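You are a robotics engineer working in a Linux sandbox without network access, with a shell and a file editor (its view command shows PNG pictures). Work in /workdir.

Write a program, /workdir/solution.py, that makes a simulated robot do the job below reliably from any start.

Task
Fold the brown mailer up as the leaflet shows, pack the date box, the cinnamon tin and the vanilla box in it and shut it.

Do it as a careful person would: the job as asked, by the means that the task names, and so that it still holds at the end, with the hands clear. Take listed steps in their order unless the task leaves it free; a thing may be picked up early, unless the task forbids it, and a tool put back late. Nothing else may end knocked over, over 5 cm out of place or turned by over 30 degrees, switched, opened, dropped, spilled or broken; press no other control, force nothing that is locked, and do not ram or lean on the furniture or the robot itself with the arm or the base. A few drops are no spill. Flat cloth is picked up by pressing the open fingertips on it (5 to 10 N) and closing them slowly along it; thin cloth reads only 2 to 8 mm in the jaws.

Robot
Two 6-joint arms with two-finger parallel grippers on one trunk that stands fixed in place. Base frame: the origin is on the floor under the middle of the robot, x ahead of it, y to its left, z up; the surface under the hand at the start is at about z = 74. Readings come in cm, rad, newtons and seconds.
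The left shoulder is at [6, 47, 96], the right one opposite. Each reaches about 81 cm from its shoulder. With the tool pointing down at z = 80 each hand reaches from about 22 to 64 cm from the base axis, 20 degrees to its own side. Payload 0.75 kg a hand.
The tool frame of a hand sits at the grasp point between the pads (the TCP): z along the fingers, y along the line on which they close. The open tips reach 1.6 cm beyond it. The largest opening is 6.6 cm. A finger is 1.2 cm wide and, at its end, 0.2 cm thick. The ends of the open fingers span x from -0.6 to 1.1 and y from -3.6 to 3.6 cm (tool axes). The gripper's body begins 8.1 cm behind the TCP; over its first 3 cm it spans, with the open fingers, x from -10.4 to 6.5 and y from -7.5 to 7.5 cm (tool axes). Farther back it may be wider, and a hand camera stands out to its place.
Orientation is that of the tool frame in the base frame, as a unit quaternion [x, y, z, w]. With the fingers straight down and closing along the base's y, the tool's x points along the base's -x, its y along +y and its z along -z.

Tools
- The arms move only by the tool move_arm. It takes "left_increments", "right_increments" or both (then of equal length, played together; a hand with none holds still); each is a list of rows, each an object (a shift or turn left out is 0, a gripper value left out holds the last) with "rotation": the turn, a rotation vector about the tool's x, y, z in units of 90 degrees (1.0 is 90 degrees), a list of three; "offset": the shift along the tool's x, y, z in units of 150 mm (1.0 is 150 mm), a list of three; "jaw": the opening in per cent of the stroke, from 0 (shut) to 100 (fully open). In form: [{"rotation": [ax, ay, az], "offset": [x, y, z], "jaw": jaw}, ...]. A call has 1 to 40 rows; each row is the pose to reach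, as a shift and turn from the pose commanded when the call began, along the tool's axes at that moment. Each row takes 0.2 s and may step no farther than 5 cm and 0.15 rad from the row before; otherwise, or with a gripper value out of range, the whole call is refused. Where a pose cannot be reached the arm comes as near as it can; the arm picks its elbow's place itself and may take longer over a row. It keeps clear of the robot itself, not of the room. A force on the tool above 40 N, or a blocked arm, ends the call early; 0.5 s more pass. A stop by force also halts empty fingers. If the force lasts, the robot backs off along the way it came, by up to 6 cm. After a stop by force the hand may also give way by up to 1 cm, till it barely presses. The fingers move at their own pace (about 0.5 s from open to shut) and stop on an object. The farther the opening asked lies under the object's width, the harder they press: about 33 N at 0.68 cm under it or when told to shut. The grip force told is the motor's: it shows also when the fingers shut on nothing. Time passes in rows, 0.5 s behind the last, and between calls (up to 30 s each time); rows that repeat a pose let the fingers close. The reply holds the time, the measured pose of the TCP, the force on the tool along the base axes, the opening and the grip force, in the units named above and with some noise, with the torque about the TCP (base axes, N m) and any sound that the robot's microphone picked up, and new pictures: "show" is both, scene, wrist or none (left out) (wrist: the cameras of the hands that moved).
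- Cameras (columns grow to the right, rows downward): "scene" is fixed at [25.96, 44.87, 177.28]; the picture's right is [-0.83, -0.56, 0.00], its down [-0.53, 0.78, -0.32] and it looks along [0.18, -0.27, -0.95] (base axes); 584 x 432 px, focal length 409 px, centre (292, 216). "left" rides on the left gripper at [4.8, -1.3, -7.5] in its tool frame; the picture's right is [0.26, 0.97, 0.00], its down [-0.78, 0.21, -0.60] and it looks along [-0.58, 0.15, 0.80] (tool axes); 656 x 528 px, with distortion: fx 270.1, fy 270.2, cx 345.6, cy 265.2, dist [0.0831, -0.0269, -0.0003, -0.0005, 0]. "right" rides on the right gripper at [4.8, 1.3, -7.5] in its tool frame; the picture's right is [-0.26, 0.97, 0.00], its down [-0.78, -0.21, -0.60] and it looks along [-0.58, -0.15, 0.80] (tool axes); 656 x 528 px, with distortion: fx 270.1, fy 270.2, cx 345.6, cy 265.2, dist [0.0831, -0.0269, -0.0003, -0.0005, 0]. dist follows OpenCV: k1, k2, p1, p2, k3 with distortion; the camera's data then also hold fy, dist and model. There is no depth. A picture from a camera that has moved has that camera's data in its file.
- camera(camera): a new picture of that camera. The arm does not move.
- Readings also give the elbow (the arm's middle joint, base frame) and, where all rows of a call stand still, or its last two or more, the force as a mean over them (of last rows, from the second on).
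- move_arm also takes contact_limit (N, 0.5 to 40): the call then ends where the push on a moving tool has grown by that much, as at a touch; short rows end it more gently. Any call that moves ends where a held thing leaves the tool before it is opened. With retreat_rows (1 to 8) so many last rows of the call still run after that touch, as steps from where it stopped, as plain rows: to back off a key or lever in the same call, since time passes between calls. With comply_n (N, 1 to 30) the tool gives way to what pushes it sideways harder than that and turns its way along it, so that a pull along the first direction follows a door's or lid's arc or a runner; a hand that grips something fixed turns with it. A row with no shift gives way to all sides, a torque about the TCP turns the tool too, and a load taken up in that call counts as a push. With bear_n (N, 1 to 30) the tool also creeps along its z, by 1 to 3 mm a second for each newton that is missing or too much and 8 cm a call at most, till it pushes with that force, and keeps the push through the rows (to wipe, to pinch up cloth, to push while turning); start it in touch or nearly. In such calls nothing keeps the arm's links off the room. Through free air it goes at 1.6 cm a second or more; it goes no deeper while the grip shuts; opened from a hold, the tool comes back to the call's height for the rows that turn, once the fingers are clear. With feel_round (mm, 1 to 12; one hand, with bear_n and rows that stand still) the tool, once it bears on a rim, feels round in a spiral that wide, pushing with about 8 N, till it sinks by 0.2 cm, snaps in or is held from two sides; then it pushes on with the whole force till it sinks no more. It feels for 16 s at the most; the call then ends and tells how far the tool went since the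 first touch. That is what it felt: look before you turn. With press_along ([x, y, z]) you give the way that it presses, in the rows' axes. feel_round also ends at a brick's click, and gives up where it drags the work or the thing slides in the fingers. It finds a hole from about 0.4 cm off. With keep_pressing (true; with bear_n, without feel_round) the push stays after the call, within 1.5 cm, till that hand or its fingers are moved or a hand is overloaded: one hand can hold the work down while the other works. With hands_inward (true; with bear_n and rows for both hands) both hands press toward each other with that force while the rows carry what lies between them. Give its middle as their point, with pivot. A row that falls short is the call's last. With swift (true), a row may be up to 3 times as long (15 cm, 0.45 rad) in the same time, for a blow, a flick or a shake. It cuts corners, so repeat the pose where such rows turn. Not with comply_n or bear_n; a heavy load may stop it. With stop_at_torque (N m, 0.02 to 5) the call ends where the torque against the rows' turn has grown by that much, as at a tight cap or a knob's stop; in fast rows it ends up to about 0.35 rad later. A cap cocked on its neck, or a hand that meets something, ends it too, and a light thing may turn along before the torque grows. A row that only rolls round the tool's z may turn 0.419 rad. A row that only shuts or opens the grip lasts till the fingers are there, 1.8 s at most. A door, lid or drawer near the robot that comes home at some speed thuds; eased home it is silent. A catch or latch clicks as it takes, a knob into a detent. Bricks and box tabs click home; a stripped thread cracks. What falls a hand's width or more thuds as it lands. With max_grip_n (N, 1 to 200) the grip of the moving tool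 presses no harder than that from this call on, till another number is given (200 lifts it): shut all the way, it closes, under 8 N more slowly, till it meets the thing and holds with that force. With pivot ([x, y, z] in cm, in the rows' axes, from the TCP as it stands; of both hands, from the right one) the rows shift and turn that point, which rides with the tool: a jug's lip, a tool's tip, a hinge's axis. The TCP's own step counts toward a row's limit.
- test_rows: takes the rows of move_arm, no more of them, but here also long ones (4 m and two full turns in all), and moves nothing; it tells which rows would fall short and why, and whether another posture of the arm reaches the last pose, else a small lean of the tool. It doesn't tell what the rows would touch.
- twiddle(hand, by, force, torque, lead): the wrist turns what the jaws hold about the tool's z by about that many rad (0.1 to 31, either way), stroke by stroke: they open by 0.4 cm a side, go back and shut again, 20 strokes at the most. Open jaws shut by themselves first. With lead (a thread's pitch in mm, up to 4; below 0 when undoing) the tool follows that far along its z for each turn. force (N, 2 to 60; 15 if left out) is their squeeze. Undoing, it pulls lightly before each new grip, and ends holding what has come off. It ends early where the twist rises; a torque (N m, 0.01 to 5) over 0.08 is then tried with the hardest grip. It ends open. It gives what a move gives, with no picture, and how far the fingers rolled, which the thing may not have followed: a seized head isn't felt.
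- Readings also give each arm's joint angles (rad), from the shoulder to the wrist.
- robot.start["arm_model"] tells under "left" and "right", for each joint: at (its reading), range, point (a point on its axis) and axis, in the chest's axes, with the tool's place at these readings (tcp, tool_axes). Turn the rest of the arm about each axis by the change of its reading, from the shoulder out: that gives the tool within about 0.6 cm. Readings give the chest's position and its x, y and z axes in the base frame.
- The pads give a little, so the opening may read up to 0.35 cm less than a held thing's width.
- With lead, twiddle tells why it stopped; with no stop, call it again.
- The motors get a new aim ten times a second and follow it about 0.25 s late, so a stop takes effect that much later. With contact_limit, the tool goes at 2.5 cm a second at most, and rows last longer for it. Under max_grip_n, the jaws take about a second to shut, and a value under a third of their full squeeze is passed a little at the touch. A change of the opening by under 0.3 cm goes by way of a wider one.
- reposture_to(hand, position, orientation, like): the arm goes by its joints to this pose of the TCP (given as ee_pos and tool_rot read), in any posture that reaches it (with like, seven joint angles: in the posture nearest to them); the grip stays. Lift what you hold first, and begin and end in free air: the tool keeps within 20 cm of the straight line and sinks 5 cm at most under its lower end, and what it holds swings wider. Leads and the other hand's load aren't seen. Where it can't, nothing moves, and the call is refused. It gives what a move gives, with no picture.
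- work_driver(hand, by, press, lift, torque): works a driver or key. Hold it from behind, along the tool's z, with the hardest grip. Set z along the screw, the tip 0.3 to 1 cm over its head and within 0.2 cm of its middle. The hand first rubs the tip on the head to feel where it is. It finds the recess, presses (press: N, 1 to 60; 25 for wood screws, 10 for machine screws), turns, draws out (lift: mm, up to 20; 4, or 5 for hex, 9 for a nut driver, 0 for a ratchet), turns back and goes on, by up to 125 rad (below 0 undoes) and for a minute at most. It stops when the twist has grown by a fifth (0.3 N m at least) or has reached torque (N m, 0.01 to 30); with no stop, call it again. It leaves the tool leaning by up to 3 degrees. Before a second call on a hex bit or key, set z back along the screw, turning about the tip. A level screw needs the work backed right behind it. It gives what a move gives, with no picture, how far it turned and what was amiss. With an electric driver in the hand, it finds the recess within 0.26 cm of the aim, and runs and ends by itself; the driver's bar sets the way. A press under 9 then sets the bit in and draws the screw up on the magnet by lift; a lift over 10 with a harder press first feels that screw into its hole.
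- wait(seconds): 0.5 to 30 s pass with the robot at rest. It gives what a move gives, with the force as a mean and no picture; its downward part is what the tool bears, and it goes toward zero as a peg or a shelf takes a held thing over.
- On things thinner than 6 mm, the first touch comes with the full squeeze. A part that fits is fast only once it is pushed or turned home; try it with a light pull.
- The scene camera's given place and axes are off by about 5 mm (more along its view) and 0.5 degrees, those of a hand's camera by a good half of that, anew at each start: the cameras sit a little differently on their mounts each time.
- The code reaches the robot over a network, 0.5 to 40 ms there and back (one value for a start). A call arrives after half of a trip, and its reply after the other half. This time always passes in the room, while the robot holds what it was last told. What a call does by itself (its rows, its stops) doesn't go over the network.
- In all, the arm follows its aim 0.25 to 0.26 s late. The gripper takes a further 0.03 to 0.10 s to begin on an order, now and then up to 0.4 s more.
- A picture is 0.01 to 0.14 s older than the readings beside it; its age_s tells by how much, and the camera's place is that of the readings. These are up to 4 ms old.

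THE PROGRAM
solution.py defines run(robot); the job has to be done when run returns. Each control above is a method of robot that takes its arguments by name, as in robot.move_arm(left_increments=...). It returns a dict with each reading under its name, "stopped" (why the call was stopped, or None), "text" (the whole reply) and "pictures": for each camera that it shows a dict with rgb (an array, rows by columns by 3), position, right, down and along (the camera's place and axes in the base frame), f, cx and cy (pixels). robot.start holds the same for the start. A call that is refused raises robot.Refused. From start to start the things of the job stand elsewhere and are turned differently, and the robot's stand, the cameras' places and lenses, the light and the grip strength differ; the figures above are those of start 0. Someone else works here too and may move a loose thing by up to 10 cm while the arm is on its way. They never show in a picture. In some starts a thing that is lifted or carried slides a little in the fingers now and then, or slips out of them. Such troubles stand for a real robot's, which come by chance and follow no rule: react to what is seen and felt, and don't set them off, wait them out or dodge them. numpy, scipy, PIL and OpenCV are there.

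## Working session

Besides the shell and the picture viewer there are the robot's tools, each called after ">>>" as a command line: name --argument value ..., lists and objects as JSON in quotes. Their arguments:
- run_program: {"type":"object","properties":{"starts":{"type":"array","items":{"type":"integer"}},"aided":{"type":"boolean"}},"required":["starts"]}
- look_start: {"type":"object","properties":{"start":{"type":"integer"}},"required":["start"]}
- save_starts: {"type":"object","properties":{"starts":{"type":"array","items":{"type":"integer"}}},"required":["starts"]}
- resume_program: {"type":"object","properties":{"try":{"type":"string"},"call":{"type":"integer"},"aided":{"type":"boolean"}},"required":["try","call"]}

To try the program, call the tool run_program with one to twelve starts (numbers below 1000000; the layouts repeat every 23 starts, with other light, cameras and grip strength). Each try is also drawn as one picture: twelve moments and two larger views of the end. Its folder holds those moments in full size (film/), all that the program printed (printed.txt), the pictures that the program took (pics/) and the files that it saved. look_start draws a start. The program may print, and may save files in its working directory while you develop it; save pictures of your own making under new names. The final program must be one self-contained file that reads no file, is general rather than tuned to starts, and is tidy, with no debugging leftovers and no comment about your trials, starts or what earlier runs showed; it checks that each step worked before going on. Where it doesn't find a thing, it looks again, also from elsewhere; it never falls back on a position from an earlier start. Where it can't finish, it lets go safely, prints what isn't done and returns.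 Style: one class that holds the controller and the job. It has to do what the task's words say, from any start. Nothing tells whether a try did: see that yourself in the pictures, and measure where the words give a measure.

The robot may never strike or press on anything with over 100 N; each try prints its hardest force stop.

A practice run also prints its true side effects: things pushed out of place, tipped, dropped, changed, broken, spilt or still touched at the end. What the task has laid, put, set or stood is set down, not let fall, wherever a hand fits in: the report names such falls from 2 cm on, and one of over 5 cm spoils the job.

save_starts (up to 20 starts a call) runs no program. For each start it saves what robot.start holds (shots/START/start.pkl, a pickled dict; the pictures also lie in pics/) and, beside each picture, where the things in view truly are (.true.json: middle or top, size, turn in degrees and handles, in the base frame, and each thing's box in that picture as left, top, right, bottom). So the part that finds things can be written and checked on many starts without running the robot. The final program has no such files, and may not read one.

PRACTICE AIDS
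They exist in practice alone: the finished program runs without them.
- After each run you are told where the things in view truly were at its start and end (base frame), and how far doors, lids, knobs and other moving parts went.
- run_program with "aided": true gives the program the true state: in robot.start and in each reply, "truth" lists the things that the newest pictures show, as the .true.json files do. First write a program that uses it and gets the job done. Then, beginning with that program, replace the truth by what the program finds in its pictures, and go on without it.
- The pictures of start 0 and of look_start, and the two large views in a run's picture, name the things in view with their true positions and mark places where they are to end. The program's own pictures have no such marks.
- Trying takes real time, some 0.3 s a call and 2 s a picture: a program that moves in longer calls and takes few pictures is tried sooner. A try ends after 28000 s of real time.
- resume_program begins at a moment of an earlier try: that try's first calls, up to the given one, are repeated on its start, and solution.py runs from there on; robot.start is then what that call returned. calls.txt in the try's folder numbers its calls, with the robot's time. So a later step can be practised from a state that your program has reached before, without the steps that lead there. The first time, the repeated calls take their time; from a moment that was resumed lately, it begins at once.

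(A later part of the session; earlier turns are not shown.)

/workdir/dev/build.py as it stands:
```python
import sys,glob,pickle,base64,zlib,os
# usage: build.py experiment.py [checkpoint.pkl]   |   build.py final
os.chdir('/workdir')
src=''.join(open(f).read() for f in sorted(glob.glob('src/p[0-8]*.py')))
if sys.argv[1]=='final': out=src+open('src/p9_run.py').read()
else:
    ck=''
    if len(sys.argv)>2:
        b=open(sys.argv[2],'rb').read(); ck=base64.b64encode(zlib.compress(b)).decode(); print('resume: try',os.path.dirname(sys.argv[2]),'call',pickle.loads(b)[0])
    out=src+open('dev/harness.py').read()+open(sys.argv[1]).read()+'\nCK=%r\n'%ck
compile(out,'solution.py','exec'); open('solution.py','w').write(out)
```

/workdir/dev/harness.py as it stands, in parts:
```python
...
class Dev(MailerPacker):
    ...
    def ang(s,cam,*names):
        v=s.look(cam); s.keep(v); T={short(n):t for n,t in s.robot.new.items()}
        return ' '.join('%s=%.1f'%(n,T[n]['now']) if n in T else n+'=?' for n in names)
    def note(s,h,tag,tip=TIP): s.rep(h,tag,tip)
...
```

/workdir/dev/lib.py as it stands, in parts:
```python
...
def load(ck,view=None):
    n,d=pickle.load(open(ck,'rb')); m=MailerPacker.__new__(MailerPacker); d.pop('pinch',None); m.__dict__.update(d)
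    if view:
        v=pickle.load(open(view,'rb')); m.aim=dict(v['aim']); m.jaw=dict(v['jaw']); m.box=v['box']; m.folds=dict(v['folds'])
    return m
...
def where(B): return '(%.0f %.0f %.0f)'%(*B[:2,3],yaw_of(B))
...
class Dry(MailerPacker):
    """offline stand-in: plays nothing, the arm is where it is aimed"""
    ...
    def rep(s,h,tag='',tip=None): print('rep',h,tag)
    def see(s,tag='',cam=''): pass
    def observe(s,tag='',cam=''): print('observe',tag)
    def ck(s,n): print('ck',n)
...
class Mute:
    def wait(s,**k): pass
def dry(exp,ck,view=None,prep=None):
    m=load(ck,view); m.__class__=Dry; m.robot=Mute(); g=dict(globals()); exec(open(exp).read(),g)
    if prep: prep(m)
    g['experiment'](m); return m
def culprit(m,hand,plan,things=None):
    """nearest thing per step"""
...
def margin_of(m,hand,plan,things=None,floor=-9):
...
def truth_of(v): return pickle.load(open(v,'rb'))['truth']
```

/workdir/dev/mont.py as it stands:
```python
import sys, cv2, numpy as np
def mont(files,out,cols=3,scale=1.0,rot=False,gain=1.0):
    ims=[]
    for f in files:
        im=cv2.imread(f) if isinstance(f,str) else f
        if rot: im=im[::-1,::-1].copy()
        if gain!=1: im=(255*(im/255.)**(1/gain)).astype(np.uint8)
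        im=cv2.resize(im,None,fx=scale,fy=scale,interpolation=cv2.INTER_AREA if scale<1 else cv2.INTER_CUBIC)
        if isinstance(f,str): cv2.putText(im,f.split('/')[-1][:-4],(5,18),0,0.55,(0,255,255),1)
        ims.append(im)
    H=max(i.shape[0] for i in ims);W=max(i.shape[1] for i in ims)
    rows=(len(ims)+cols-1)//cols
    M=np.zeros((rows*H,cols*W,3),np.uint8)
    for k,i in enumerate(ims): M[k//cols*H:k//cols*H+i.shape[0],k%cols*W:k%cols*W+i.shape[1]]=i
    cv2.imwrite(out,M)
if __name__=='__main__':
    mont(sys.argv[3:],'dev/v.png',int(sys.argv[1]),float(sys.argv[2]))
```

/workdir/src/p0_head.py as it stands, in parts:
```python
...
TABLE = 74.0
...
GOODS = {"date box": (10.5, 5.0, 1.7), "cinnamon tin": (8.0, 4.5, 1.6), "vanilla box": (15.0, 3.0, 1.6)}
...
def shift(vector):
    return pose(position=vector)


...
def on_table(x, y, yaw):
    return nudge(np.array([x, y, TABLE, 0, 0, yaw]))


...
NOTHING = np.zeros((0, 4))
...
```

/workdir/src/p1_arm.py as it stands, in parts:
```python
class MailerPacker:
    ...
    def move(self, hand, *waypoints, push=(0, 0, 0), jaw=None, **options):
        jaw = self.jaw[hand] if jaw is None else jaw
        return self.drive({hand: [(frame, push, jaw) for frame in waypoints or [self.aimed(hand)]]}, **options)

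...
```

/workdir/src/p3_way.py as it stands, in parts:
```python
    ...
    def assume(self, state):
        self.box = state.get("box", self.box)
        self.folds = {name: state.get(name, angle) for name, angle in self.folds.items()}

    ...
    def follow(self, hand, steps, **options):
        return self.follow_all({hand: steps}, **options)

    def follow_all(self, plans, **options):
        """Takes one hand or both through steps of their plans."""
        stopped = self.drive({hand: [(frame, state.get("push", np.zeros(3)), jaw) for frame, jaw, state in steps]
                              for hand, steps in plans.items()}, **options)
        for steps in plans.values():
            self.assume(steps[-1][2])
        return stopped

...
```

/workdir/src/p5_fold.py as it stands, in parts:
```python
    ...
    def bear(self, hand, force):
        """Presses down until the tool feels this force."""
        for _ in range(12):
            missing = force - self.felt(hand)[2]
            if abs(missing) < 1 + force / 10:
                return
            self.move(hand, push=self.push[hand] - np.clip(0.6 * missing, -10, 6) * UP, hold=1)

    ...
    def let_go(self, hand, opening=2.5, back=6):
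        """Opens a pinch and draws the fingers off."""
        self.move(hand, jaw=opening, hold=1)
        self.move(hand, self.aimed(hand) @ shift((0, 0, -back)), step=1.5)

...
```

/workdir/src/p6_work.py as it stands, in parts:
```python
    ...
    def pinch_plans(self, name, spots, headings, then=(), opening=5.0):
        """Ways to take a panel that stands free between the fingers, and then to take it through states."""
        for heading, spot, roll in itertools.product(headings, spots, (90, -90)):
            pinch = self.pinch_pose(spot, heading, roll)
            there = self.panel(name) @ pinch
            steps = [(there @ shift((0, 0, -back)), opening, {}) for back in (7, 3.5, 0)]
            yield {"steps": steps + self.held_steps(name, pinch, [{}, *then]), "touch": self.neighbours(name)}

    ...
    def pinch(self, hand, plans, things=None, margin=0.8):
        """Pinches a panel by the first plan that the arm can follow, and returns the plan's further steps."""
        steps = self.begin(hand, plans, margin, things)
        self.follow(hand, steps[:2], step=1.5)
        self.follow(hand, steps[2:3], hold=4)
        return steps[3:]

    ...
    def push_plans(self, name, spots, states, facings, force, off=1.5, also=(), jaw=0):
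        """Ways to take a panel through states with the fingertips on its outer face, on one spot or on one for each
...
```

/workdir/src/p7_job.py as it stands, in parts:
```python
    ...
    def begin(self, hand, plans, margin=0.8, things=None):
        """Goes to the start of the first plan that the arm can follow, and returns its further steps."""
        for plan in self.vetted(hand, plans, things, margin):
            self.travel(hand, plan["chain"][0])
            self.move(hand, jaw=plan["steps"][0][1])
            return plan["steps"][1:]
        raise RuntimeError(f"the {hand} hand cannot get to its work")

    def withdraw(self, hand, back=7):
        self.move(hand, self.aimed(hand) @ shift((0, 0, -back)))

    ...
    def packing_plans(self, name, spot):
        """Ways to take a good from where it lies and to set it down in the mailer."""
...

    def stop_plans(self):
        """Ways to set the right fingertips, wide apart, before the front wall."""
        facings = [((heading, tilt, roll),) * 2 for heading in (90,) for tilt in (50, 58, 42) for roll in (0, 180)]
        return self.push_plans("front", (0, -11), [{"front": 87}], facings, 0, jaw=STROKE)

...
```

>>> resume_program --try "runs/049_start1" --call 348 --aided true

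```text
start 1: the program ran to its end; ended at 749 s after 131 calls; force stops 0; side effects: none; picture: runs/052_start1/film.png
truly, at the start (base frame, cm): brown mailer middle [34.6, 19.7, 74.1], turned -80.0 degrees; date box middle [52.7, -15.7, 76.4], turned 149.0 degrees; brown mailer inside top [35.0, 19.8, 74.3], turned -80.0 degrees; cinnamon tin middle [48.8, -23.3, 76.4], turned 153.0 degrees; vanilla box middle [45.2, -30.1, 76.4], turned 156.0 degrees; brown mailer right inner wall middle [38.5, -1.8, 74.1], turned to 0.0 degrees (shut 90.0, open 0.0); brown mailer right wall top middle [37.8, 2.0, 74.1], turned to 0.0 degrees (shut 90.0, open 0.0); brown mailer right outer wall middle [37.1, 6.0, 74.1], turned to -0.0 degrees (shut 90.0, open 0.0); brown mailer front wall middle [25.0, 18.0, 74.1], turned to 0.0 degrees (shut 90.0, open 0.0); brown mailer right front ear middle [27.4, 5.4, 74.1], turned to -0.0 degrees (shut 90.0, open 0.0); goods board middle [49.0, -22.8, 74.8], turned 152.0 degrees; brown mailer back wall middle [44.2, 21.5, 74.1], turned to -0.0 degrees (shut 90.0, open 0.0); brown mailer right back ear middle [46.4, 8.9, 74.1], turned to 0.0 degrees (shut 90.0, open 0.0); brown mailer left front ear middle [22.8, 30.5, 74.1], turned to -0.0 degrees (shut 90.0, open 0.0); brown mailer left outer wall middle [32.1, 33.5, 74.1], turned to 0.0 degrees (shut 90.0, open 0.0); brown mailer left back ear middle [41.8, 34.0, 74.1], turned to 0.0 degrees (shut 90.0, open 0.0)
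truly, at the end (base frame, cm): brown mailer middle [33.7, 10.8, 74.1], turned -6.0 degrees; vanilla box middle [33.6, 9.8, 78.4], turned 172.0 degrees; brown mailer lid middle [33.8, 11.8, 84.7], turned to 56.0 degrees (shut 90.0, open 0.0); brown mailer tuck flap middle [32.9, 4.0, 89.8], turned to -0.3 degrees (shut 90.0, open 0.0); brown mailer front wall middle [32.9, 4.5, 77.8], turned to 86.8 degrees (shut 90.0, open 0.0); brown mailer right lid wing middle [42.3, 9.3, 82.4], turned to 99.9 degrees (shut 90.0, open 0.0); brown mailer left lid wing middle [24.4, 11.3, 82.4], turned to 89.0 degrees (shut 90.0, open 0.0); brown mailer right wall top middle [43.6, 9.7, 81.5], turned to 80.6 degrees (shut 90.0, open 0.0); brown mailer left wall top middle [23.7, 11.9, 81.5], turned to 78.9 degrees (shut 90.0, open 0.0); brown mailer back wall middle [34.3, 16.8, 77.8], turned to 91.1 degrees (shut 90.0, open 0.0); brown mailer right inner wall middle [43.2, 9.7, 78.0], turned to 98.7 degrees (shut 90.0, open 0.0); brown mailer left inner wall middle [24.1, 11.9, 78.0], turned to 100.4 degrees (shut 90.0, open 0.0); brown mailer left front ear middle [23.3, 8.3, 77.8], turned to 89.6 degrees (shut 90.0, open 0.0); brown mailer right outer wall middle [43.9, 9.6, 77.8], turned to 89.7 degrees (shut 90.0, open 0.0); brown mailer left outer wall middle [23.4, 11.9, 77.8], turned to 89.7 degrees (shut 90.0, open 0.0); goods board middle [49.0, -22.8, 74.8], turned 152.0 degrees
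truly, parts that move: brown mailer right inner wall turns from 90 (shut) to 0 (open) degrees: 0 at the start, 0 to 99.4 on the way, 98.7 at the end; brown mailer right wall top turns from 90 (shut) to 0 (open) degrees: 0 at the start, 0 to 80.6 on the way, 80.6 at the end; brown mailer right outer wall turns from 90 (shut) to 0 (open) degrees: -0 at the start, -0 to 89.7 on the way, 89.7 at the end; brown mailer front wall turns from 90 (shut) to 0 (open) degrees: 0 at the start, 0 to 87.9 on the way, 86.8 at the end; brown mailer right front ear turns from 90 (shut) to 0 (open) degrees: -0 at the start, -0 to -0 on the way, -0 at the end; brown mailer back wall turns from 90 (shut) to 0 (open) degrees: -0 at the start, -0 to 91.1 on the way, 91.1 at the end; brown mailer right back ear turns from 90 (shut) to 0 (open) degrees: 0 at the start, 0 to 89.6 on the way, 89.6 at the end; brown mailer left front ear turns from 90 (shut) to 0 (open) degrees: -0 at the start, -0 to 89.6 on the way, 89.6 at the end
1.1 front=87.0 Lwing=? Rwing=100.1 r tip [-0.21 -7.36 14.25] err [-0.21  0.17 -0.24] F [1.68 3.76 0.01] w 0.0
   [453] 110 lid=72.9 flap=1.6 back=91.1 front=87.0 Lwing=? Rwing=100.0 r tip [-0.26 -4.76 11.32] err [-0.26  0.17  0.22] F [-0.8   0.02  2.5 ] w 0.0
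   [454]  back=91 front=87 Lfrontear=90 Linner=100 Louter=90 Ltop=79 lid=73 Rbackear=90 Rinner=99 Rwing=100 Rtop=81 flap=2 | box off [ 0.1  0.3 -0. ] [-0.  0. -1.]
== ck bent call 454 t=696
   [456] 55 lid=78.9 flap=1.6 back=91.0 front=87.0 Lwing=? Rwing=100.0 r tip [-0.18 -4.92 10.11] err [-0.18  0.21  0.23] F [0.34 0.72 3.7 ] w 0.0
   [458] 60 lid=81.5 flap=1.6 back=91.1 front=87.0 Lwing=? Rwing=100.0 r tip [-0.41 -5.    9.73] err [-0.41  0.31  0.42] F [1.27 0.41 1.7 ] w 0.0
   [460] 66 lid=84.5 flap=1.6 back=91.1 front=87.0 Lwing=? Rwing=100.0 r tip [-0.43 -5.15  9.08] err [-0.43  0.43  0.44] F [0.56 0.54 2.4 ] w 0.0
   [461]  back=91 front=87 Linner=100 Lwing=89 Ltop=79 lid=84 Rinner=99 Rwing=100 Router=90 Rtop=81 flap=2 | box off [ 0.1  0.4 -0. ] [ 0.  0. -1.]
   [463] out back=91 front=87 Linner=100 Lwing=89 Ltop=79 lid=76 Rinner=99 Rwing=100 Router=90 Rtop=81 flap=2 | box off [ 0.1  0.4 -0. ] [ 0. -0. -1.]
== ck tucked call 463 t=701
   [465] 74 lid=75.4 flap=1.2 back=91.1 front=87.0 Lwing=89.0 Rwing=100.0 l tip [-0.35 -1.67  9.73] err [-0.33  0.06 -0.4 ] F [-2.98  1.94  1.81] w 5.0
   [467] 82 lid=83.7 flap=1.2 back=91.1 front=87.0 Lwing=89.1 Rwing=100.0 l tip [-0.27 -1.89  8.64] err [-0.25  0.12 -0.37] F [-2.02  2.43  1.01] w 4.97
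   [469] 90 lid=88.3 flap=-0.0 back=91.1 front=86.9 Lwing=89.2 Rwing=100.0 l tip [-0.05 -2.03  7.95] err [-0.03  0.12  0.09] F [-5.59  5.4   9.52] w 4.96
   [471] pressed lid=88.3 flap=-0.2 back=91.1 front=86.9 Lwing=89.2 Rwing=100.0 l tip [-0.07 -2.05  7.89] err [-0.05  0.1   0.03] F [-4.78  4.27  9.92] w 4.96
== ck shut call 471 t=706
   [473]  back=91 front=87 Linner=100 Lwing=89 Ltop=79 lid=88 Rinner=99 Rwing=100 Router=90 Rtop=81 | box off [ 0.2  0.3 -0. ] [ 0.  0. -1.]
   [476] let go back=91 front=87 Linner=100 Lwing=89 Ltop=79 lid=56 Rinner=99 Rwing=100 Router=90 Rtop=81 | box off [ 0.2  0.2 -0. ] [ 0.  0. -1.]
   [477]  back=91 front=87 Lfrontear=90 Linner=100 Lwing=89 Louter=90 Ltop=79 lid=56 Rinner=99 Rwing=100 Router=90 Rtop=81 | box off [ 0.2  0.2 -0. ] [ 0.  0. -1.]
   [479]  back=91 front=87 Lfrontear=90 Linner=100 Lwing=89 Louter=90 Ltop=79 lid=56 Rinner=99 Rwing=100 Router=90 Rtop=81 | box off [ 0.2  0.2 -0. ] [ 0.  0. -1.]
== ck end call 479 t=728
```

```bash
cd /workdir; head -32 runs/052_start1/printed.txt
```

```text
   [354] free back=91 front=88 Lwing=13 Ltop=79 Rbackear=90 Rinner=99 Rwing=100 Router=90 Rtop=80 | box off [-0.  0. -0.] [0. 0. 0.]
   [366] held back=91 front=88 Lfrontear=90 Linner=100 Louter=90 Ltop=79 Rbackear=90 Rinner=99 Router=90 Rtop=80 | box off [-0.   0.1  0. ] [-0.  0.  0.]
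   [375]  back=89 front=88 Lfrontear=90 Linner=100 Lwing=89 Louter=90 Ltop=79 Rbackear=90 Rinner=99 Router=90 Rtop=80 | box off [-0.  0. -0.] [ 0. -0. -0.]
== ck wing2 call 377 t=571
   [385] station  
== ck station call 385 t=583
   [391] gripped r tip [ 20.52 -23.75   2.15] err [-0.34  0.31  0.04] F [-3.57 -2.61  3.52] w 5.25
   [394] down r tip [-0.05  1.3   0.94] err [-0.05  0.1   0.09] F [-2.23 -5.41  2.92] w 5.25
   [400] date box  
date box [ 0.21 -0.08  1.11] 95.0 0
   [406] gripped r tip [ 17.34 -31.9    2.08] err [-0.33  0.18 -0.12] F [-0.93 -0.88  1.9 ] w 4.36
   [409] down r tip [-0.08  1.14  2.63] err [-0.08 -0.06  0.08] F [-1.19 -2.41  2.6 ] w 4.36
   [415] cinnamon tin  
cinnamon tin [-0.17 -0.31  2.81] 84.0 0
   [420] gripped r tip [ 15.39 -39.52   2.14] err [-0.16  0.   -0.06] F [-0.23 -0.82  2.  ] w 2.85
   [423] down r tip [-0.04 -0.29  4.58] err [-0.04 -0.01 -0.05] F [-0.53  0.36  2.2 ] w 2.85
   [428] vanilla box  
vanilla box [ 0.16 -0.58  4.41] 175.0 0
== ck packed call 428 t=661
   [432] stop r tip [ 0.05 -6.91  5.03] err [ 0.05 -0.01  0.06] F [-1.23 -3.12  0.9 ] w 6.58
   [438] 24 lid=22.5 flap=-0.0 back=91.1 front=87.2 Lwing=? Rwing=100.2 l tip [-0.06  2.89 15.26] err [-0.06 -0.22 -0.14] F [-0.44  2.77  0.1 ] w 4.98
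   [440] 50 lid=48.5 flap=-0.0 back=91.1 front=87.2 Lwing=? Rwing=100.2 l tip [-0.    0.01 13.03] err [-0.    0.08 -0.16] F [-3.16  3.94  2.4 ] w 4.98
   [442] 50 back=91 front=87 Lfrontear=90 Linner=100 Louter=90 Ltop=79 lid=48 Rbackear=90 Rinner=99 Rwing=100 Rtop=81 | box off [ 0.  -0.1  0. ] [-0. -0.  0.]
== ck half call 442 t=679
   [451] 55 lid=57.0 flap=1.7 back=91.1 front=87.0 Lwing=? Rwing=100.1 r tip [-0.21 -7.36 14.25] err [-0.21  0.17 -0.24] F [1.68 3.76 0.01] w 0.0
   [453] 110 lid=72.9 flap=1.6 back=91.1 front=87.0 Lwing=? Rwing=100.0 r tip [-0.26 -4.76 11.32] err [-0.26  0.17  0.22] F [-0.8   0.02  2.5 ] w 0.0
   [454]  back=91 front=87 Lfrontear=90 Linner=100 Louter=90 Ltop=79 lid=73 Rbackear=90 Rinner=99 Rwing=100 Rtop=81 flap=2 | box off [ 0.1  0.3 -0. ] [-0.  0. -1.]
== ck bent call 454 t=696
   [456] 55 lid=78.9 flap=1.6 back=91.0 front=87.0 Lwing=? Rwing=100.0 r tip [-0.18 -4.92 10.11] err [-0.18  0.21  0.23] F [0.34 0.72 3.7 ] w 0.0
   [458] 60 lid=81.5 flap=1.6 back=91.1 front=87.0 Lwing=? Rwing=100.0 r tip [-0.41 -5.    9.73] err [-0.41  0.31  0.42] F [1.27 0.41 1.7 ] w 0.0
   [460] 66 lid=84.5 flap=1.6 back=91.1 front=87.0 Lwing=? Rwing=100.0 r tip [-0.43 -5.15  9.08] err [-0.43  0.43  0.44] F [0.56 0.54 2.4 ] w 0.0
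   [461]  back=91 front=87 Linner=100 Lwing=89 Ltop=79 lid=84 Rinner=99 Rwing=100 Router=90 Rtop=81 flap=2 | box off [ 0.1  0.4 -0. ] [ 0.  0. -1.]
```

```bash
cd /workdir
python3 - <<'E'
s=open('src/p7_job.py').read()
a=s.index('    def stop_plans')
s=s[:a]+'''    def crease_flap(self):
        """Bends the tuck flap over, so far that it springs back half of the way and stays springy."""
        states = [{"flap": angle, "lid": 0.1 * angle} for angle in np.linspace(0, 100, 11)[1:]]
        steps = self.pinch("left", self.pinch_plans("flap", [(-6.2, 29.8)], (-45, -55, -35), states, 4.0), margin=0.2)
        self.note("left", "flap pinched")
        self.follow("left", steps, step=1.2, hold=1); self.note("left", self.ang("scene", "flap", "lid", "back"))
        self.robot.wait(seconds=8)
        self.follow("left", steps[-2:4:-1], step=1.5)
        self.let_go("left", 3, 6)
        self.assume({"flap": 55, "lid": 0})

    def closing_states(self):
        """The flap is bent in first; then the lid comes down, with the flap just behind the front wall."""
        start = self.folds["lid"]
        states = [{"lid": start, "flap": angle} for angle in np.linspace(self.folds["flap"], 105, 5)]
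        states += [{"lid": angle, "flap": np.interp(angle, (start, 50, 56, 66), (105, 112, 112, 108))}
                   for angle in (*np.linspace(start, 50, 7)[1:], 55, 60, 66)]
        return states + [{"lid": angle, "flap": 180 - angle} for angle in (74, 82, 90)]

    def lid_plans(self):
        """Ways to push the lid shut."""
        facings = [((heading, 70, roll), (heading, 20, roll)) for heading in (-90, -80, -100) for roll in (180, 0)]
        return self.push_plans("lid", (0, 21.5), self.closing_states()[4:], facings, 3.0, also=["flap"], jaw=5)

    def tuck_plans(self):
        """Ways to keep the flap bent with a fingertip and to guide it down behind the front wall."""
        spots = [(0, 29.9)] * 11 + [(0, 29.7), (0, 29.3), (0, 28.8)]
        facings = [((heading, 30, roll), (heading, 68, roll)) for heading in (80, 65, 50) for roll in (0, 180, 90, -90)]
        return self.push_plans("flap", spots, self.closing_states()[:14], facings, 2.5)
'''
open('src/p7_job.py','w').write(s)
E
cat > dev/e29.py <<'E'
def experiment(m):
    A=lambda:m.ang('scene','lid','flap','back','front','Lwing','Rwing')
    m.crease_flap(); m.observe('creased','left'); m.ck('flap')
    L=m.lid_plans(); R=m.tuck_plans()
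    S=m.begin('left',L,0.3); m.follow('left',S[:1],step=1.0,hold=1)
    T=m.begin('right',R,0.1); m.follow('right',T[:2],step=1.0,hold=1)
    m.follow('right',T[2:6],step=0.8,hold=1); m.rep('right','105 '+A()); m.follow('left',S[1:2],step=0.8,hold=1); m.ck('bent')
    for k,n in ((0,2),(2,2),(4,2),(6,1),(7,1),(8,1)):
        m.follow_all({'left':S[2+k:2+k+n],'right':T[6+k:6+k+n]},step=0.7,hold=1); m.rep('right','%d '%m.folds['lid']+A()); m.see()
    m.see('','right'); m.withdraw('right'); m.see('out'); m.ck('tucked')
    for k in range(11,14): m.follow('left',S[k:k+1],step=0.6,hold=1); m.rep('left','%d '%S[k][2]['lid']+A())
    m.bear('left',12); m.rep('left','pressed '+A()); m.ck('shut'); m.robot.wait(seconds=20); m.see()
    m.move('left'); m.withdraw('left'); m.see('let go'); m.see('','right'); m.robot.wait(seconds=20); m.see('','right'); m.ck('end')
E
cd dev; python3 -c "
from lib import *
Dry.bear=lambda *a:0
dry('e29.py','../runs/052_start1/ck_packed.pkl')" | tail -4; cd ..; python3 dev/build.py dev/e29.py runs/052_start1/ck_packed.pkl
```

```text
resume: try runs/052_start1 call 428Traceback (most recent call last):
  File "<string>", line 4, in <module>
    dry('e29.py','../runs/052_start1/ck_packed.pkl')
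    ~~~^^^^^^^^^^^^^^^^^^^^^^^^^^^^^^^^^^^^^^^^^^^^^
  File "/workdir/dev/lib.py", line 63, in dry
    g['experiment'](m); return m
    ~~~~~~~~~~~~~~~^^^
  File "<string>", line 3, in experiment
  File "src", line 1136, in crease_flap
  File "src", line 893, in pinch
  File "src", line 1005, in begin
RuntimeError: the left hand cannot get to its work
```

```bash
cd /workdir/dev; cat > t10.py <<'E'
from lib import *
m=load('../runs/052_start1/ck_packed.pkl'); m.__class__=Dry; m.robot=Mute(); print(where(m.box),m.folds)
states = [{"flap": angle, "lid": 0.1 * angle} for angle in np.linspace(0, 100, 6)[1:]]
for hd in (-15,-30,-45,-60,-75,-90,-120,-135):
  for p in m.pinch_plans("flap", [(-6.2 if hd>-100 else 6.2, 29.8)], (hd,), states, 4.0): print(hd,culprit(m,'left',p))
E
python3 t10.py
```

```text
(33 11 -5) {'floor': 0.0, 'front': 87.5, 'back': 89.2, 'lid': 0, 'flap': -0.0, 'left front ear': 89.6, 'left back ear': 90.2, 'left outer': 89.7, 'left top': 78.9, 'left inner': 100.4, 'left wing': 89.0, 'right front ear': 89.5, 'right back ear': 89.6, 'right outer': 89.7, 'right top': 80.4, 'right inner': 98.9, 'right wing': 100.3}
-15 lee 0.29 Lwing 6.0 | Lwing 5.2 | Lwing 4.5 | Lwing 4.5 | Lwing 4.4 | Lwing 3.2 | Lwing 2.0 | Lwing 1.0 | none -0.5
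-15 lee 0.30 Lwing 5.8 | Lwing 5.2 | Lwing 4.6 | Lwing 4.6 | Lwing 4.5 | Lwing 3.2 | Lwing 2.1 | Lwing 1.1 | none -0.5
-30 lee 0.22 Lwing 6.8 | Lwing 5.7 | Lwing 5.0 | Lwing 5.0 | Lwing 5.0 | Lwing 3.6 | Lwing 2.6 | Lwing 1.4 | none -0.5
-30 lee 0.22 Lwing 6.8 | Lwing 5.7 | Lwing 5.1 | Lwing 5.1 | Lwing 5.0 | Lwing 3.6 | Lwing 2.7 | Lwing 1.4 | none -0.5
-45 lee 0.01 Lwing 8.3 | Lwing 5.9 | Lwing 5.2 | Lwing 5.2 | Lwing 5.1 | Lwing 4.1 | Lwing 3.0 | Lwing 1.6 | none -1.7
-45 lee 0.01 Lwing 8.3 | Lwing 5.7 | Lwing 5.1 | Lwing 5.1 | Lwing 5.1 | Lwing 4.1 | Lwing 3.0 | Lwing 1.6 | none -1.8
-60 lee -0.20 none 9.0 | Lwing 6.2 | Lwing 4.9 | Lwing 4.9 | Lwing 4.9 | Lwing 4.0 | Lwing 3.2 | Lwing 2.0 | none -2.8
-60 lee -0.19 none 9.0 | Lwing 6.2 | Lwing 4.8 | Lwing 4.8 | Lwing 4.8 | Lwing 4.0 | Lwing 3.2 | Lwing 2.0 | none -3.0
-75 lee -0.41 none 9.0 | Lwing 7.4 | Lwing 4.3 | Lwing 4.3 | Lwing 4.2 | Lwing 3.9 | Lwing 3.2 | Lwing 2.3 | none -2.9
-75 lee -0.40 none 9.0 | Lwing 7.4 | Lwing 4.1 | Lwing 4.1 | Lwing 4.1 | Lwing 3.8 | Lwing 3.2 | Lwing 2.3 | none -2.4
-90 lee -0.61 none 9.0 | Lwing 8.4 | Lwing 4.8 | Lwing 4.8 | Lwing 4.8 | Lwing 3.9 | Lwing 3.1 | Lwing 2.5 | front -0.1
-90 lee -0.59 none 9.0 | Lwing 8.3 | Lwing 4.8 | Lwing 4.8 | Lwing 4.8 | Lwing 3.9 | Lwing 3.1 | flap 2.5 | front -0.1
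-120 lee -0.78 Rwing 7.9 | Rwing 6.2 | Rwing 4.8 | Rwing 4.8 | flap 4.6 | flap 1.2 | flap -1.0 | flap -3.3 | lid -4.0
-120 lee -0.77 Rwing 7.7 | Rwing 6.1 | Rwing 4.9 | Rwing 4.9 | Rwing 4.9 | flap 2.1 | flap -0.6 | flap -3.3 | lid -4.0
-135 lee -1.09 Rwing 7.5 | Rwing 6.4 | Rwing 5.1 | Rwing 5.1 | flap 3.0 | flap 0.6 | flap -1.3 | flap -3.5 | Rwing -4.1
-135 lee -1.10 Rwing 7.8 | Rwing 6.5 | Rwing 5.2 | Rwing 5.2 | flap 3.6 | flap 0.6 | flap -1.3 | flap -3.5 | Rwing -4.4
```

```bash
cd /workdir/dev; cat > t10.py <<'E'
from lib import *
m=load('../runs/052_start1/ck_station.pkl'); m.__class__=Dry; m.robot=Mute(); T=truth_of('../runs/049_start1/v348.pkl')
for fl in (0,58):
  m.folds['flap']=fl
  for name in GOODS:
    t=T[name]; spot=m.fix@shift((0,0,t['foot_top_z'][0]-TABLE))@on_table(*t['centre'][:2],np.radians(t['yaw']))
    for k,p in enumerate(m.packing_plans(name,spot)):
        if k<8 and margin_of(m,'right',p,NOTHING)[1]>0: print(fl,name[:3],k,culprit(m,'right',p,NOTHING).split('|',5)[0], culprit(m,'right',p,NOTHING).split('|')[-5:])
E
python3 t10.py
```

```text
0 cin 0 lee 0.12 none 9.0  [' front 4.6 ', ' front 2.4 ', ' Rwing 2.4 ', ' Rwing 0.9 ', ' Rwing 0.9']
0 cin 2 lee 0.12 none 9.0  [' front 4.8 ', ' front 2.8 ', ' Rwing 2.6 ', ' Rwing 1.5 ', ' floor 1.6']
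0 cin 4 lee 0.11 none 9.0  [' front 4.7 ', ' front 2.2 ', ' Rwing 2.5 ', ' Rwing 1.4 ', ' floor 1.6']
0 cin 6 lee 0.15 none 9.0  [' front 4.6 ', ' front 2.9 ', ' lid 2.5 ', ' Rwing 1.0 ', ' Rwing 0.9']
0 van 1 lee 0.21 none 9.0  [' front 5.3 ', ' front 3.0 ', ' flap 2.4 ', ' Rwing 1.1 ', ' front 0.7']
0 van 2 lee 0.22 none 9.0  [' front 5.3 ', ' front 3.0 ', ' flap 2.4 ', ' Lwing 1.1 ', ' front 0.7']
0 van 3 lee 0.21 none 9.0  [' front 4.2 ', ' front 3.0 ', ' flap 2.4 ', ' Rwing 1.1 ', ' front 0.7']
0 van 5 lee 0.08 none 9.0  [' front 5.5 ', ' front 2.7 ', ' flap 2.1 ', ' Rwing 0.7 ', ' front 0.5']
0 van 6 lee 0.26 none 9.0  [' front 5.1 ', ' front 2.7 ', ' flap 2.1 ', ' Lwing 0.6 ', ' front 0.5']
0 van 7 lee 0.08 none 9.0  [' front 3.8 ', ' front 2.7 ', ' flap 2.1 ', ' Rwing 0.7 ', ' front 0.5']
58 cin 0 lee 0.12 none 9.0  [' front 4.6 ', ' front 2.4 ', ' flap -0.5 ', ' Rwing 0.9 ', ' Rwing 0.9']
58 cin 2 lee 0.12 none 9.0  [' front 4.8 ', ' front 2.8 ', ' flap -0.6 ', ' Rwing 1.5 ', ' floor 1.6']
58 cin 4 lee 0.11 none 9.0  [' front 4.7 ', ' front 2.2 ', ' flap -0.4 ', ' Rwing 1.4 ', ' floor 1.6']
58 cin 6 lee 0.15 none 9.0  [' front 4.6 ', ' front 2.9 ', ' flap -0.6 ', ' Rwing 1.0 ', ' Rwing 0.9']
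58 van 1 lee 0.21 none 9.0  [' front 5.3 ', ' front 3.0 ', ' flap -1.1 ', ' Rwing 1.1 ', ' front 0.7']
58 van 2 lee 0.22 none 9.0  [' front 5.3 ', ' front 3.0 ', ' flap -1.1 ', ' Lwing 1.1 ', ' front 0.7']
58 van 3 lee 0.21 none 9.0  [' front 4.2 ', ' front 3.0 ', ' flap -1.1 ', ' Rwing 1.1 ', ' front 0.7']
58 van 5 lee 0.08 none 9.0  [' front 5.5 ', ' front 2.7 ', ' flap -1.0 ', ' Rwing 0.7 ', ' front 0.5']
58 van 6 lee 0.26 none 9.0  [' front 5.1 ', ' front 2.7 ', ' flap -1.1 ', ' Lwing 0.6 ', ' front 0.5']
58 van 7 lee 0.08 none 9.0  [' front 3.8 ', ' front 2.7 ', ' flap -1.0 ', ' Rwing 0.7 ', ' front 0.5']
```

```bash
cd /workdir/dev; cat > t10.py <<'E'
from lib import *
m=load('../runs/052_start1/ck_packed.pkl'); m.__class__=Dry; m.robot=Mute()
for x in (33,35,37):
 m.box=on_table(x,11,np.radians(-5))
 for top,l in ((92,4),(100,6)):
  states = [{"flap": top*k, "lid": l*k} for k in np.linspace(0, 1, 6)[1:]]
  print(x,top,[(hd,round(margin_of(m,'left',next(m.pinch_plans("flap", [(-6.4, 29.8)], (hd,), states, 4.0)))[0],1)) for hd in (-10,-20,-30,-40)])
E
python3 t10.py
```

```text
33 92 [(-10, np.float64(0.3)), (-20, np.float64(0.5)), (-30, np.float64(0.6)), (-40, np.float64(0.7))]
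33 100 [(-10, np.float64(-0.1)), (-20, np.float64(-0.5)), (-30, np.float64(-0.5)), (-40, np.float64(-0.5))]
35 92 [(-10, np.float64(0.3)), (-20, np.float64(0.5)), (-30, np.float64(0.6)), (-40, np.float64(0.7))]
35 100 [(-10, np.float64(-0.1)), (-20, np.float64(-0.5)), (-30, np.float64(-0.4)), (-40, np.float64(-0.5))]
37 92 [(-10, np.float64(0.3)), (-20, np.float64(0.5)), (-30, np.float64(0.6)), (-40, np.float64(0.7))]
37 100 [(-10, np.float64(-0.1)), (-20, np.float64(-0.1)), (-30, np.float64(-0.1)), (-40, np.float64(-0.2))]
```

```bash
cd /workdir; python3 - <<'E'
s=open('src/p7_job.py').read()
s=s.replace('''"lid": 0.1 * angle} for angle in np.linspace(0, 100, 11)[1:]]''','''"lid": 0.04 * angle} for angle in np.linspace(0, 92, 11)[1:]]''').replace('[(-6.2, 29.8)], (-45, -55, -35)','[(-6.4, 29.8)], (-35, -25, -15)').replace('{"flap": 55, "lid": 0}','{"flap": 50, "lid": 0}')
open('src/p7_job.py','w').write(s)
E
cd dev; python3 -c "
from lib import *
Dry.bear=lambda *a:0
dry('e29.py','../runs/052_start1/ck_packed.pkl')" | tail -4; cd ..; python3 dev/build.py dev/e29.py runs/052_start1/ck_packed.pkl
```

```text
rep left flap pinched
rep left 
observe creased
ck flap
resume: try runs/052_start1 call 428Traceback (most recent call last):
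  File "<string>", line 4, in <module>
    dry('e29.py','../runs/052_start1/ck_packed.pkl')
    ~~~^^^^^^^^^^^^^^^^^^^^^^^^^^^^^^^^^^^^^^^^^^^^^
  File "/workdir/dev/lib.py", line 63, in dry
    g['experiment'](m); return m
    ~~~~~~~~~~~~~~~^^^
  File "<string>", line 6, in experiment
  File "src", line 1005, in begin
RuntimeError: the right hand cannot get to its work
```

```bash
cd /workdir/dev; cat > t10.py <<'E'
from lib import *
m=load('../runs/052_start1/ck_packed.pkl'); m.__class__=Dry; m.robot=Mute(); m.folds['flap']=50
S=m.begin('left',m.lid_plans(),0.3); m.follow('left',S[:1]); print(m.folds['lid'],m.folds['flap'])
for p in list(m.tuck_plans())[:9:2]: print(culprit(m,'right',p))
E
python3 t10.py
```

```text
0 50
lee -0.15 none 9.0 | lid 4.7 | lid 4.1 | lid 3.9 | lid 3.4 | lid 2.9 | lid 3.1 | lid 3.0 | lid 3.2 | lid 3.0 | lid 3.2 | lid 3.2 | lid 3.1 | front 2.5 | front 1.9 | front 1.2
lee -0.15 none 9.0 | lid 4.5 | lid 4.0 | lid 3.6 | lid 3.2 | lid 3.5 | lid 3.3 | lid 3.4 | lid 3.4 | lid 3.5 | lid 3.4 | lid 3.3 | lid 3.1 | front 2.7 | front 2.1 | front 1.4
lee -0.39 lid 8.5 | lid 4.4 | lid 4.0 | lid 3.7 | lid 3.2 | lid 2.9 | lid 3.0 | lid 2.9 | lid 3.0 | lid 2.9 | lid 2.9 | lid 2.7 | lid 2.6 | front 2.4 | front 1.8 | front 1.2
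lee -0.59 lid 8.2 | lid 4.1 | lid 3.7 | lid 3.3 | lid 3.1 | lid 3.1 | lid 2.9 | lid 3.1 | lid 3.0 | lid 3.0 | lid 2.9 | lid 2.9 | lid 2.5 | lid 2.4 | front 2.1 | front 1.4
lee -0.15 lid 8.1 | lid 4.4 | lid 3.7 | lid 3.7 | lid 3.3 | lid 3.0 | lid 2.9 | lid 3.0 | lid 2.8 | lid 2.7 | lid 2.4 | lid 2.2 | lid 1.9 | lid 1.9 | lid 1.6 | front 1.2
```

```bash
cd /workdir; sed -i 's/facings = \[((heading, 30, roll), (heading, 68, roll)) for heading in (80, 65, 50) for roll in (0, 180, 90, -90)\]/facings = [((heading, tilt, roll), (heading, 68, roll)) for tilt in (48, 56, 64) for heading in (80, 65) for roll in (0, 180)]/' src/p7_job.py; cd dev; python3 t10.py; python3 -c "
from lib import *
Dry.bear=lambda *a:0
dry('e29.py','../runs/052_start1/ck_packed.pkl')" | tail -4; cd ..; python3 dev/build.py dev/e29.py runs/052_start1/ck_packed.pkl
```

```text
0 50
lee 0.15 lid 8.7 | lid 4.2 | lid 4.1 | lid 4.1 | lid 3.9 | lid 3.5 | lid 3.0 | lid 3.2 | lid 2.9 | lid 3.1 | lid 3.0 | lid 3.2 | lid 3.3 | front 2.5 | front 1.9 | front 1.2
lee -0.12 lid 7.8 | lid 3.7 | lid 3.8 | lid 3.9 | lid 3.6 | lid 3.3 | lid 2.9 | lid 2.9 | lid 2.9 | lid 2.9 | lid 2.9 | lid 2.8 | lid 2.7 | front 2.4 | front 1.8 | front 1.2
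lee 0.28 lid 8.2 | lid 3.7 | lid 3.8 | lid 4.1 | lid 4.0 | lid 3.7 | lid 3.3 | lid 3.0 | lid 3.1 | lid 3.0 | lid 3.1 | lid 3.1 | lid 3.2 | front 2.5 | front 1.9 | front 1.2
lee -0.02 lid 7.2 | lid 3.6 | lid 3.6 | lid 3.8 | lid 3.7 | lid 3.4 | lid 3.1 | lid 2.9 | lid 3.0 | lid 3.0 | lid 2.9 | lid 2.9 | lid 2.8 | front 2.4 | front 1.8 | front 1.2
lee 0.37 lid 7.6 | lid 4.1 | lid 3.4 | lid 4.0 | lid 4.0 | lid 3.8 | lid 3.5 | lid 3.1 | lid 3.2 | lid 2.9 | lid 3.2 | lid 3.1 | lid 3.2 | front 2.4 | front 1.9 | front 1.2
rep left 90 
rep left pressed 
ck shut
ck end
resume: try runs/052_start1 call 428
```

>>> resume_program --try "runs/052_start1" --call 428 --aided true

```text
start 1: the program ran to its end; ended at 772 s after 67 calls; force stops 0; side effects: none; picture: runs/053_start1/film.png
truly, at the start (base frame, cm): brown mailer middle [34.6, 19.7, 74.1], turned -80.0 degrees; date box middle [52.7, -15.7, 76.4], turned 149.0 degrees; brown mailer inside top [35.0, 19.8, 74.3], turned -80.0 degrees; cinnamon tin middle [48.8, -23.3, 76.4], turned 153.0 degrees; vanilla box middle [45.2, -30.1, 76.4], turned 156.0 degrees; brown mailer right inner wall middle [38.5, -1.8, 74.1], turned to 0.0 degrees (shut 90.0, open 0.0); brown mailer right wall top middle [37.8, 2.0, 74.1], turned to 0.0 degrees (shut 90.0, open 0.0); brown mailer right outer wall middle [37.1, 6.0, 74.1], turned to -0.0 degrees (shut 90.0, open 0.0); brown mailer front wall middle [25.0, 18.0, 74.1], turned to 0.0 degrees (shut 90.0, open 0.0); brown mailer right front ear middle [27.4, 5.4, 74.1], turned to -0.0 degrees (shut 90.0, open 0.0); goods board middle [49.0, -22.8, 74.8], turned 152.0 degrees; brown mailer back wall middle [44.2, 21.5, 74.1], turned to -0.0 degrees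 (shut 90.0, open 0.0); brown mailer right back ear middle [46.4, 8.9, 74.1], turned to 0.0 degrees (shut 90.0, open 0.0); brown mailer left front ear middle [22.8, 30.5, 74.1], turned to -0.0 degrees (shut 90.0, open 0.0); brown mailer left outer wall middle [32.1, 33.5, 74.1], turned to 0.0 degrees (shut 90.0, open 0.0); brown mailer left back ear middle [41.8, 34.0, 74.1], turned to 0.0 degrees (shut 90.0, open 0.0)
truly, at the end (base frame, cm): brown mailer middle [33.6, 12.9, 74.1], turned -6.0 degrees; date box middle [33.7, 12.7, 75.1], turned 94.0 degrees; cinnamon tin middle [33.4, 12.5, 76.8], turned 83.0 degrees; vanilla box middle [33.7, 12.2, 78.4], turned 173.0 degrees; brown mailer lid middle [33.7, 14.0, 84.8], turned to 54.8 degrees (shut 90.0, open 0.0); brown mailer tuck flap middle [32.9, 5.8, 88.0], turned to 37.8 degrees (shut 90.0, open 0.0); brown mailer right lid wing middle [42.3, 11.5, 82.6], turned to 99.8 degrees (shut 90.0, open 0.0); brown mailer left lid wing middle [24.4, 13.4, 82.6], turned to 89.0 degrees (shut 90.0, open 0.0); brown mailer front wall middle [33.0, 6.6, 77.8], turned to 87.0 degrees (shut 90.0, open 0.0); brown mailer left wall top middle [23.7, 14.0, 81.5], turned to 78.9 degrees (shut 90.0, open 0.0); brown mailer right wall top middle [43.6, 11.9, 81.5], turned to 80.7 degrees (shut 90.0, open 0.0); brown mailer back wall middle [34.3, 19.0, 77.8], turned to 91.1 degrees (shut 90.0, open 0.0); brown mailer left inner wall middle [24.0, 13.9, 78.0], turned to 100.4 degrees (shut 90.0, open 0.0); brown mailer right inner wall middle [43.2, 11.9, 78.0], turned to 98.7 degrees (shut 90.0, open 0.0); brown mailer left outer wall middle [23.3, 14.0, 77.8], turned to 89.7 degrees (shut 90.0, open 0.0); brown mailer right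 outer wall middle [43.9, 11.8, 77.8], turned to 89.7 degrees (shut 90.0, open 0.0)
truly, parts that move: brown mailer right inner wall turns from 90 (shut) to 0 (open) degrees: 0 at the start, 0 to 99.2 on the way, 98.7 at the end; brown mailer right wall top turns from 90 (shut) to 0 (open) degrees: 0 at the start, 0 to 80.7 on the way, 80.7 at the end; brown mailer right outer wall turns from 90 (shut) to 0 (open) degrees: -0 at the start, -0 to 89.7 on the way, 89.7 at the end; brown mailer front wall turns from 90 (shut) to 0 (open) degrees: 0 at the start, 0 to 87.9 on the way, 87 at the end; brown mailer right front ear turns from 90 (shut) to 0 (open) degrees: -0 at the start, -0 to 89.5 on the way, 89.5 at the end; brown mailer back wall turns from 90 (shut) to 0 (open) degrees: -0 at the start, -0 to 91.1 on the way, 91.1 at the end; brown mailer right back ear turns from 90 (shut) to 0 (open) degrees: 0 at the start, 0 to 89.6 on the way, 89.6 at the end; brown mailer left front ear turns from 90 (shut) to 0 (open) degrees: -0 at the start, -0 to 89.6 on the way, 89.6 at the end
] err [-0.29  0.36  0.38] F [0.39 1.14 2.8 ] w 0.0
   [469]  back=91 front=87 Lfrontear=90 Linner=100 Lwing=89 Ltop=79 lid=76 Rfrontear=90 Rinner=99 Rwing=100 Rtop=81 flap=48 | box off [0.  0.9 0. ] [-0. -0. -0.]
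   [471] 60 lid=79.3 flap=47.8 back=91.1 front=87.0 Lwing=89.0 Rwing=99.9 r tip [-0.25 -4.69 10.1 ] err [-0.25  0.34  0.38] F [1.26 0.41 2.7 ] w 0.0
   [472]  back=91 front=87 Lfrontear=90 Linner=100 Lwing=89 Louter=90 Ltop=79 lid=79 Rinner=99 Rwing=100 Rtop=81 flap=48 | box off [0.  0.9 0. ] [-0. -0. -0.]
   [474] 66 lid=81.5 flap=47.8 back=91.1 front=87.0 Lwing=89.1 Rwing=99.9 r tip [-0.23 -5.1   9.34] err [-0.23  0.22  0.27] F [-0.14  0.38  2.5 ] w 0.0
   [475]  back=91 front=87 Lfrontear=90 Linner=100 Lwing=89 Ltop=79 lid=82 Rfrontear=90 Rinner=99 Rwing=100 Rtop=81 flap=48 | box off [ 0.   0.9 -0. ] [-0. -0. -0.]
   [476]  back=91 front=87 Lfrontear=90 Linner=100 Lwing=89 Ltop=79 lid=82 Rfrontear=90 Rinner=99 Rwing=100 Rtop=81 flap=48 | box off [ 0.   0.9 -0. ] [-0. -0. -0.]
   [478] out back=91 front=87 Lfrontear=90 Linner=100 Lwing=89 Louter=90 Ltop=79 lid=69 Rinner=99 Rwing=100 Rtop=81 flap=48 | box off [-0.   0.9  0. ] [-0. -0. -0.]
== ck tucked call 478 t=723
   [480] 74 lid=74.8 flap=47.5 back=91.1 front=86.9 Lwing=89.0 Rwing=99.9 l tip [ 0.01 -1.43 10.01] err [ 0.01 -0.02  0.01] F [-1.66  0.54  2.3 ] w 4.99
   [482] 82 lid=81.9 flap=47.5 back=91.1 front=86.9 Lwing=89.1 Rwing=99.9 l tip [ 0.04 -1.61  8.97] err [0.04 0.06 0.02] F [-1.11  2.2   1.9 ] w 4.99
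   [484] 90 lid=86.1 flap=33.1 back=91.1 front=86.9 Lwing=89.1 Rwing=99.9 l tip [ 0.17 -1.8   8.34] err [ 0.17 -0.    0.47] F [-5.29  4.81  9.6 ] w 4.97
   [487] pressed lid=86.3 flap=31.6 back=91.1 front=86.9 Lwing=89.1 Rwing=99.9 l tip [ 0.17 -1.78  8.29] err [0.17 0.02 0.42] F [-4.07  5.62 12.81] w 4.97
== ck shut call 487 t=729
   [489]  back=91 front=87 Lfrontear=90 Linner=100 Lwing=89 Ltop=79 lid=87 Rfrontear=90 Rinner=99 Rwing=100 Rtop=81 flap=28 | box off [0.1 0.8 0. ] [-0. -0. -0.]
   [492] let go back=91 front=87 Lfrontear=90 Linner=100 Lwing=89 Louter=90 Ltop=79 lid=55 Rinner=99 Rwing=100 Rtop=81 flap=38 | box off [0.1 0.8 0. ] [-0. -0. -0.]
   [493]  back=91 front=87 Lfrontear=90 Linner=100 Lwing=89 Louter=90 Ltop=79 lid=55 Rinner=99 Rwing=100 Rtop=81 flap=38 | box off [0.1 0.8 0. ] [-0. -0. -0.]
   [495]  back=91 front=87 Linner=100 Lwing=89 Louter=90 Ltop=79 lid=55 Rinner=99 Rwing=100 Router=90 Rtop=81 flap=38 | box off [0.1 0.8 0. ] [-0. -0. -0.]
== ck end call 495 t=751
```

```bash
cd /workdir; head -22 runs/053_start1/printed.txt | cut -c1-220
```

```text
   [435] flap pinched l tip [-6.39  6.5  23.72] err [ 0.01  0.02 -0.07] F [-1.71 -1.05  2.6 ] w 0.19
   [437] flap=81.9 lid=12.2 back=89.2 l tip [-6.44  1.1  18.98] err [-0.04 -0.16 -0.02] F [-0.58  2.06  1.1 ] w 0.19
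   [442] creased back=90 front=87 Lfrontear=90 Linner=100 Lwing=89 Louter=90 Ltop=79 Rinner=99 Rwing=100 Rtop=80 flap=48 | box off [-0.1  1.4  0. ] [-0.  0. -0.]
== ck flap call 442 t=689
   [456] 105 lid=22.1 flap=48.6 back=91.1 front=87.0 Lwing=88.8 Rwing=100.1 r tip [-0.27  1.73 18.83] err [-0.27  0.15  0.21] F [-1.49 -0.25  5.2 ] w 0.0
== ck bent call 457 t=712
   [459] 17 lid=37.5 flap=47.8 back=91.1 front=87.0 Lwing=88.8 Rwing=100.1 r tip [-0.25 -1.01 17.35] err [-0.25  0.2   0.72] F [0.19 0.01 3.9 ] w 0.0
   [460]  back=91 front=87 Linner=100 Lwing=89 Louter=90 Ltop=79 lid=38 Rbackear=90 Rinner=99 Rwing=100 Rtop=81 flap=48 | box off [0. 0. 0.] [ 0. -0.  0.]
   [462] 33 lid=57.1 flap=47.8 back=91.0 front=87.0 Lwing=88.8 Rwing=100.0 r tip [-0.02 -3.02 14.42] err [-0.02  0.21  0.43] F [ 0.1 -1.2  4.2] w 0.0
   [463]  back=91 front=87 Lfrontear=90 Linner=100 Lwing=89 Louter=90 Ltop=79 lid=57 Rinner=99 Rwing=100 Rtop=81 flap=48 | box off [0.  0.7 0. ] [ 0. -0.  0.]
   [465] 50 lid=72.8 flap=47.8 back=91.1 front=87.0 Lwing=88.9 Rwing=99.9 r tip [-0.27 -4.17 11.43] err [-0.27  0.33  0.42] F [0.09 0.1  2.2 ] w 0.0
   [466]  back=91 front=87 Lfrontear=90 Linner=100 Lwing=89 Louter=90 Ltop=79 lid=73 Rinner=99 Rwing=100 Rtop=81 flap=48 | box off [-0.   0.9  0. ] [ 0. -0. -0.]
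   [468] 55 lid=76.5 flap=47.8 back=91.1 front=87.0 Lwing=89.0 Rwing=99.9 r tip [-0.29 -4.4  10.65] err [-0.29  0.36  0.38] F [0.39 1.14 2.8 ] w 0.0
   [469]  back=91 front=87 Lfrontear=90 Linner=100 Lwing=89 Ltop=79 lid=76 Rfrontear=90 Rinner=99 Rwing=100 Rtop=81 flap=48 | box off [0.  0.9 0. ] [-0. -0. -0.]
   [471] 60 lid=79.3 flap=47.8 back=91.1 front=87.0 Lwing=89.0 Rwing=99.9 r tip [-0.25 -4.69 10.1 ] err [-0.25  0.34  0.38] F [1.26 0.41 2.7 ] w 0.0
   [472]  back=91 front=87 Lfrontear=90 Linner=100 Lwing=89 Louter=90 Ltop=79 lid=79 Rinner=99 Rwing=100 Rtop=81 flap=48 | box off [0.  0.9 0. ] [-0. -0. -0.]
   [474] 66 lid=81.5 flap=47.8 back=91.1 front=87.0 Lwing=89.1 Rwing=99.9 r tip [-0.23 -5.1   9.34] err [-0.23  0.22  0.27] F [-0.14  0.38  2.5 ] w 0.0
   [475]  back=91 front=87 Lfrontear=90 Linner=100 Lwing=89 Ltop=79 lid=82 Rfrontear=90 Rinner=99 Rwing=100 Rtop=81 flap=48 | box off [ 0.   0.9 -0. ] [-0. -0. -0.]
   [476]  back=91 front=87 Lfrontear=90 Linner=100 Lwing=89 Ltop=79 lid=82 Rfrontear=90 Rinner=99 Rwing=100 Rtop=81 flap=48 | box off [ 0.   0.9 -0. ] [-0. -0. -0.]
   [478] out back=91 front=87 Lfrontear=90 Linner=100 Lwing=89 Louter=90 Ltop=79 lid=69 Rinner=99 Rwing=100 Rtop=81 flap=48 | box off [-0.   0.9  0. ] [-0. -0. -0.]
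== ck tucked call 478 t=723
   [480] 74 lid=74.8 flap=47.5 back=91.1 front=86.9 Lwing=89.0 Rwing=99.9 l tip [ 0.01 -1.43 10.01] err [ 0.01 -0.02  0.01] F [-1.66  0.54  2.3 ] w 4.99
```

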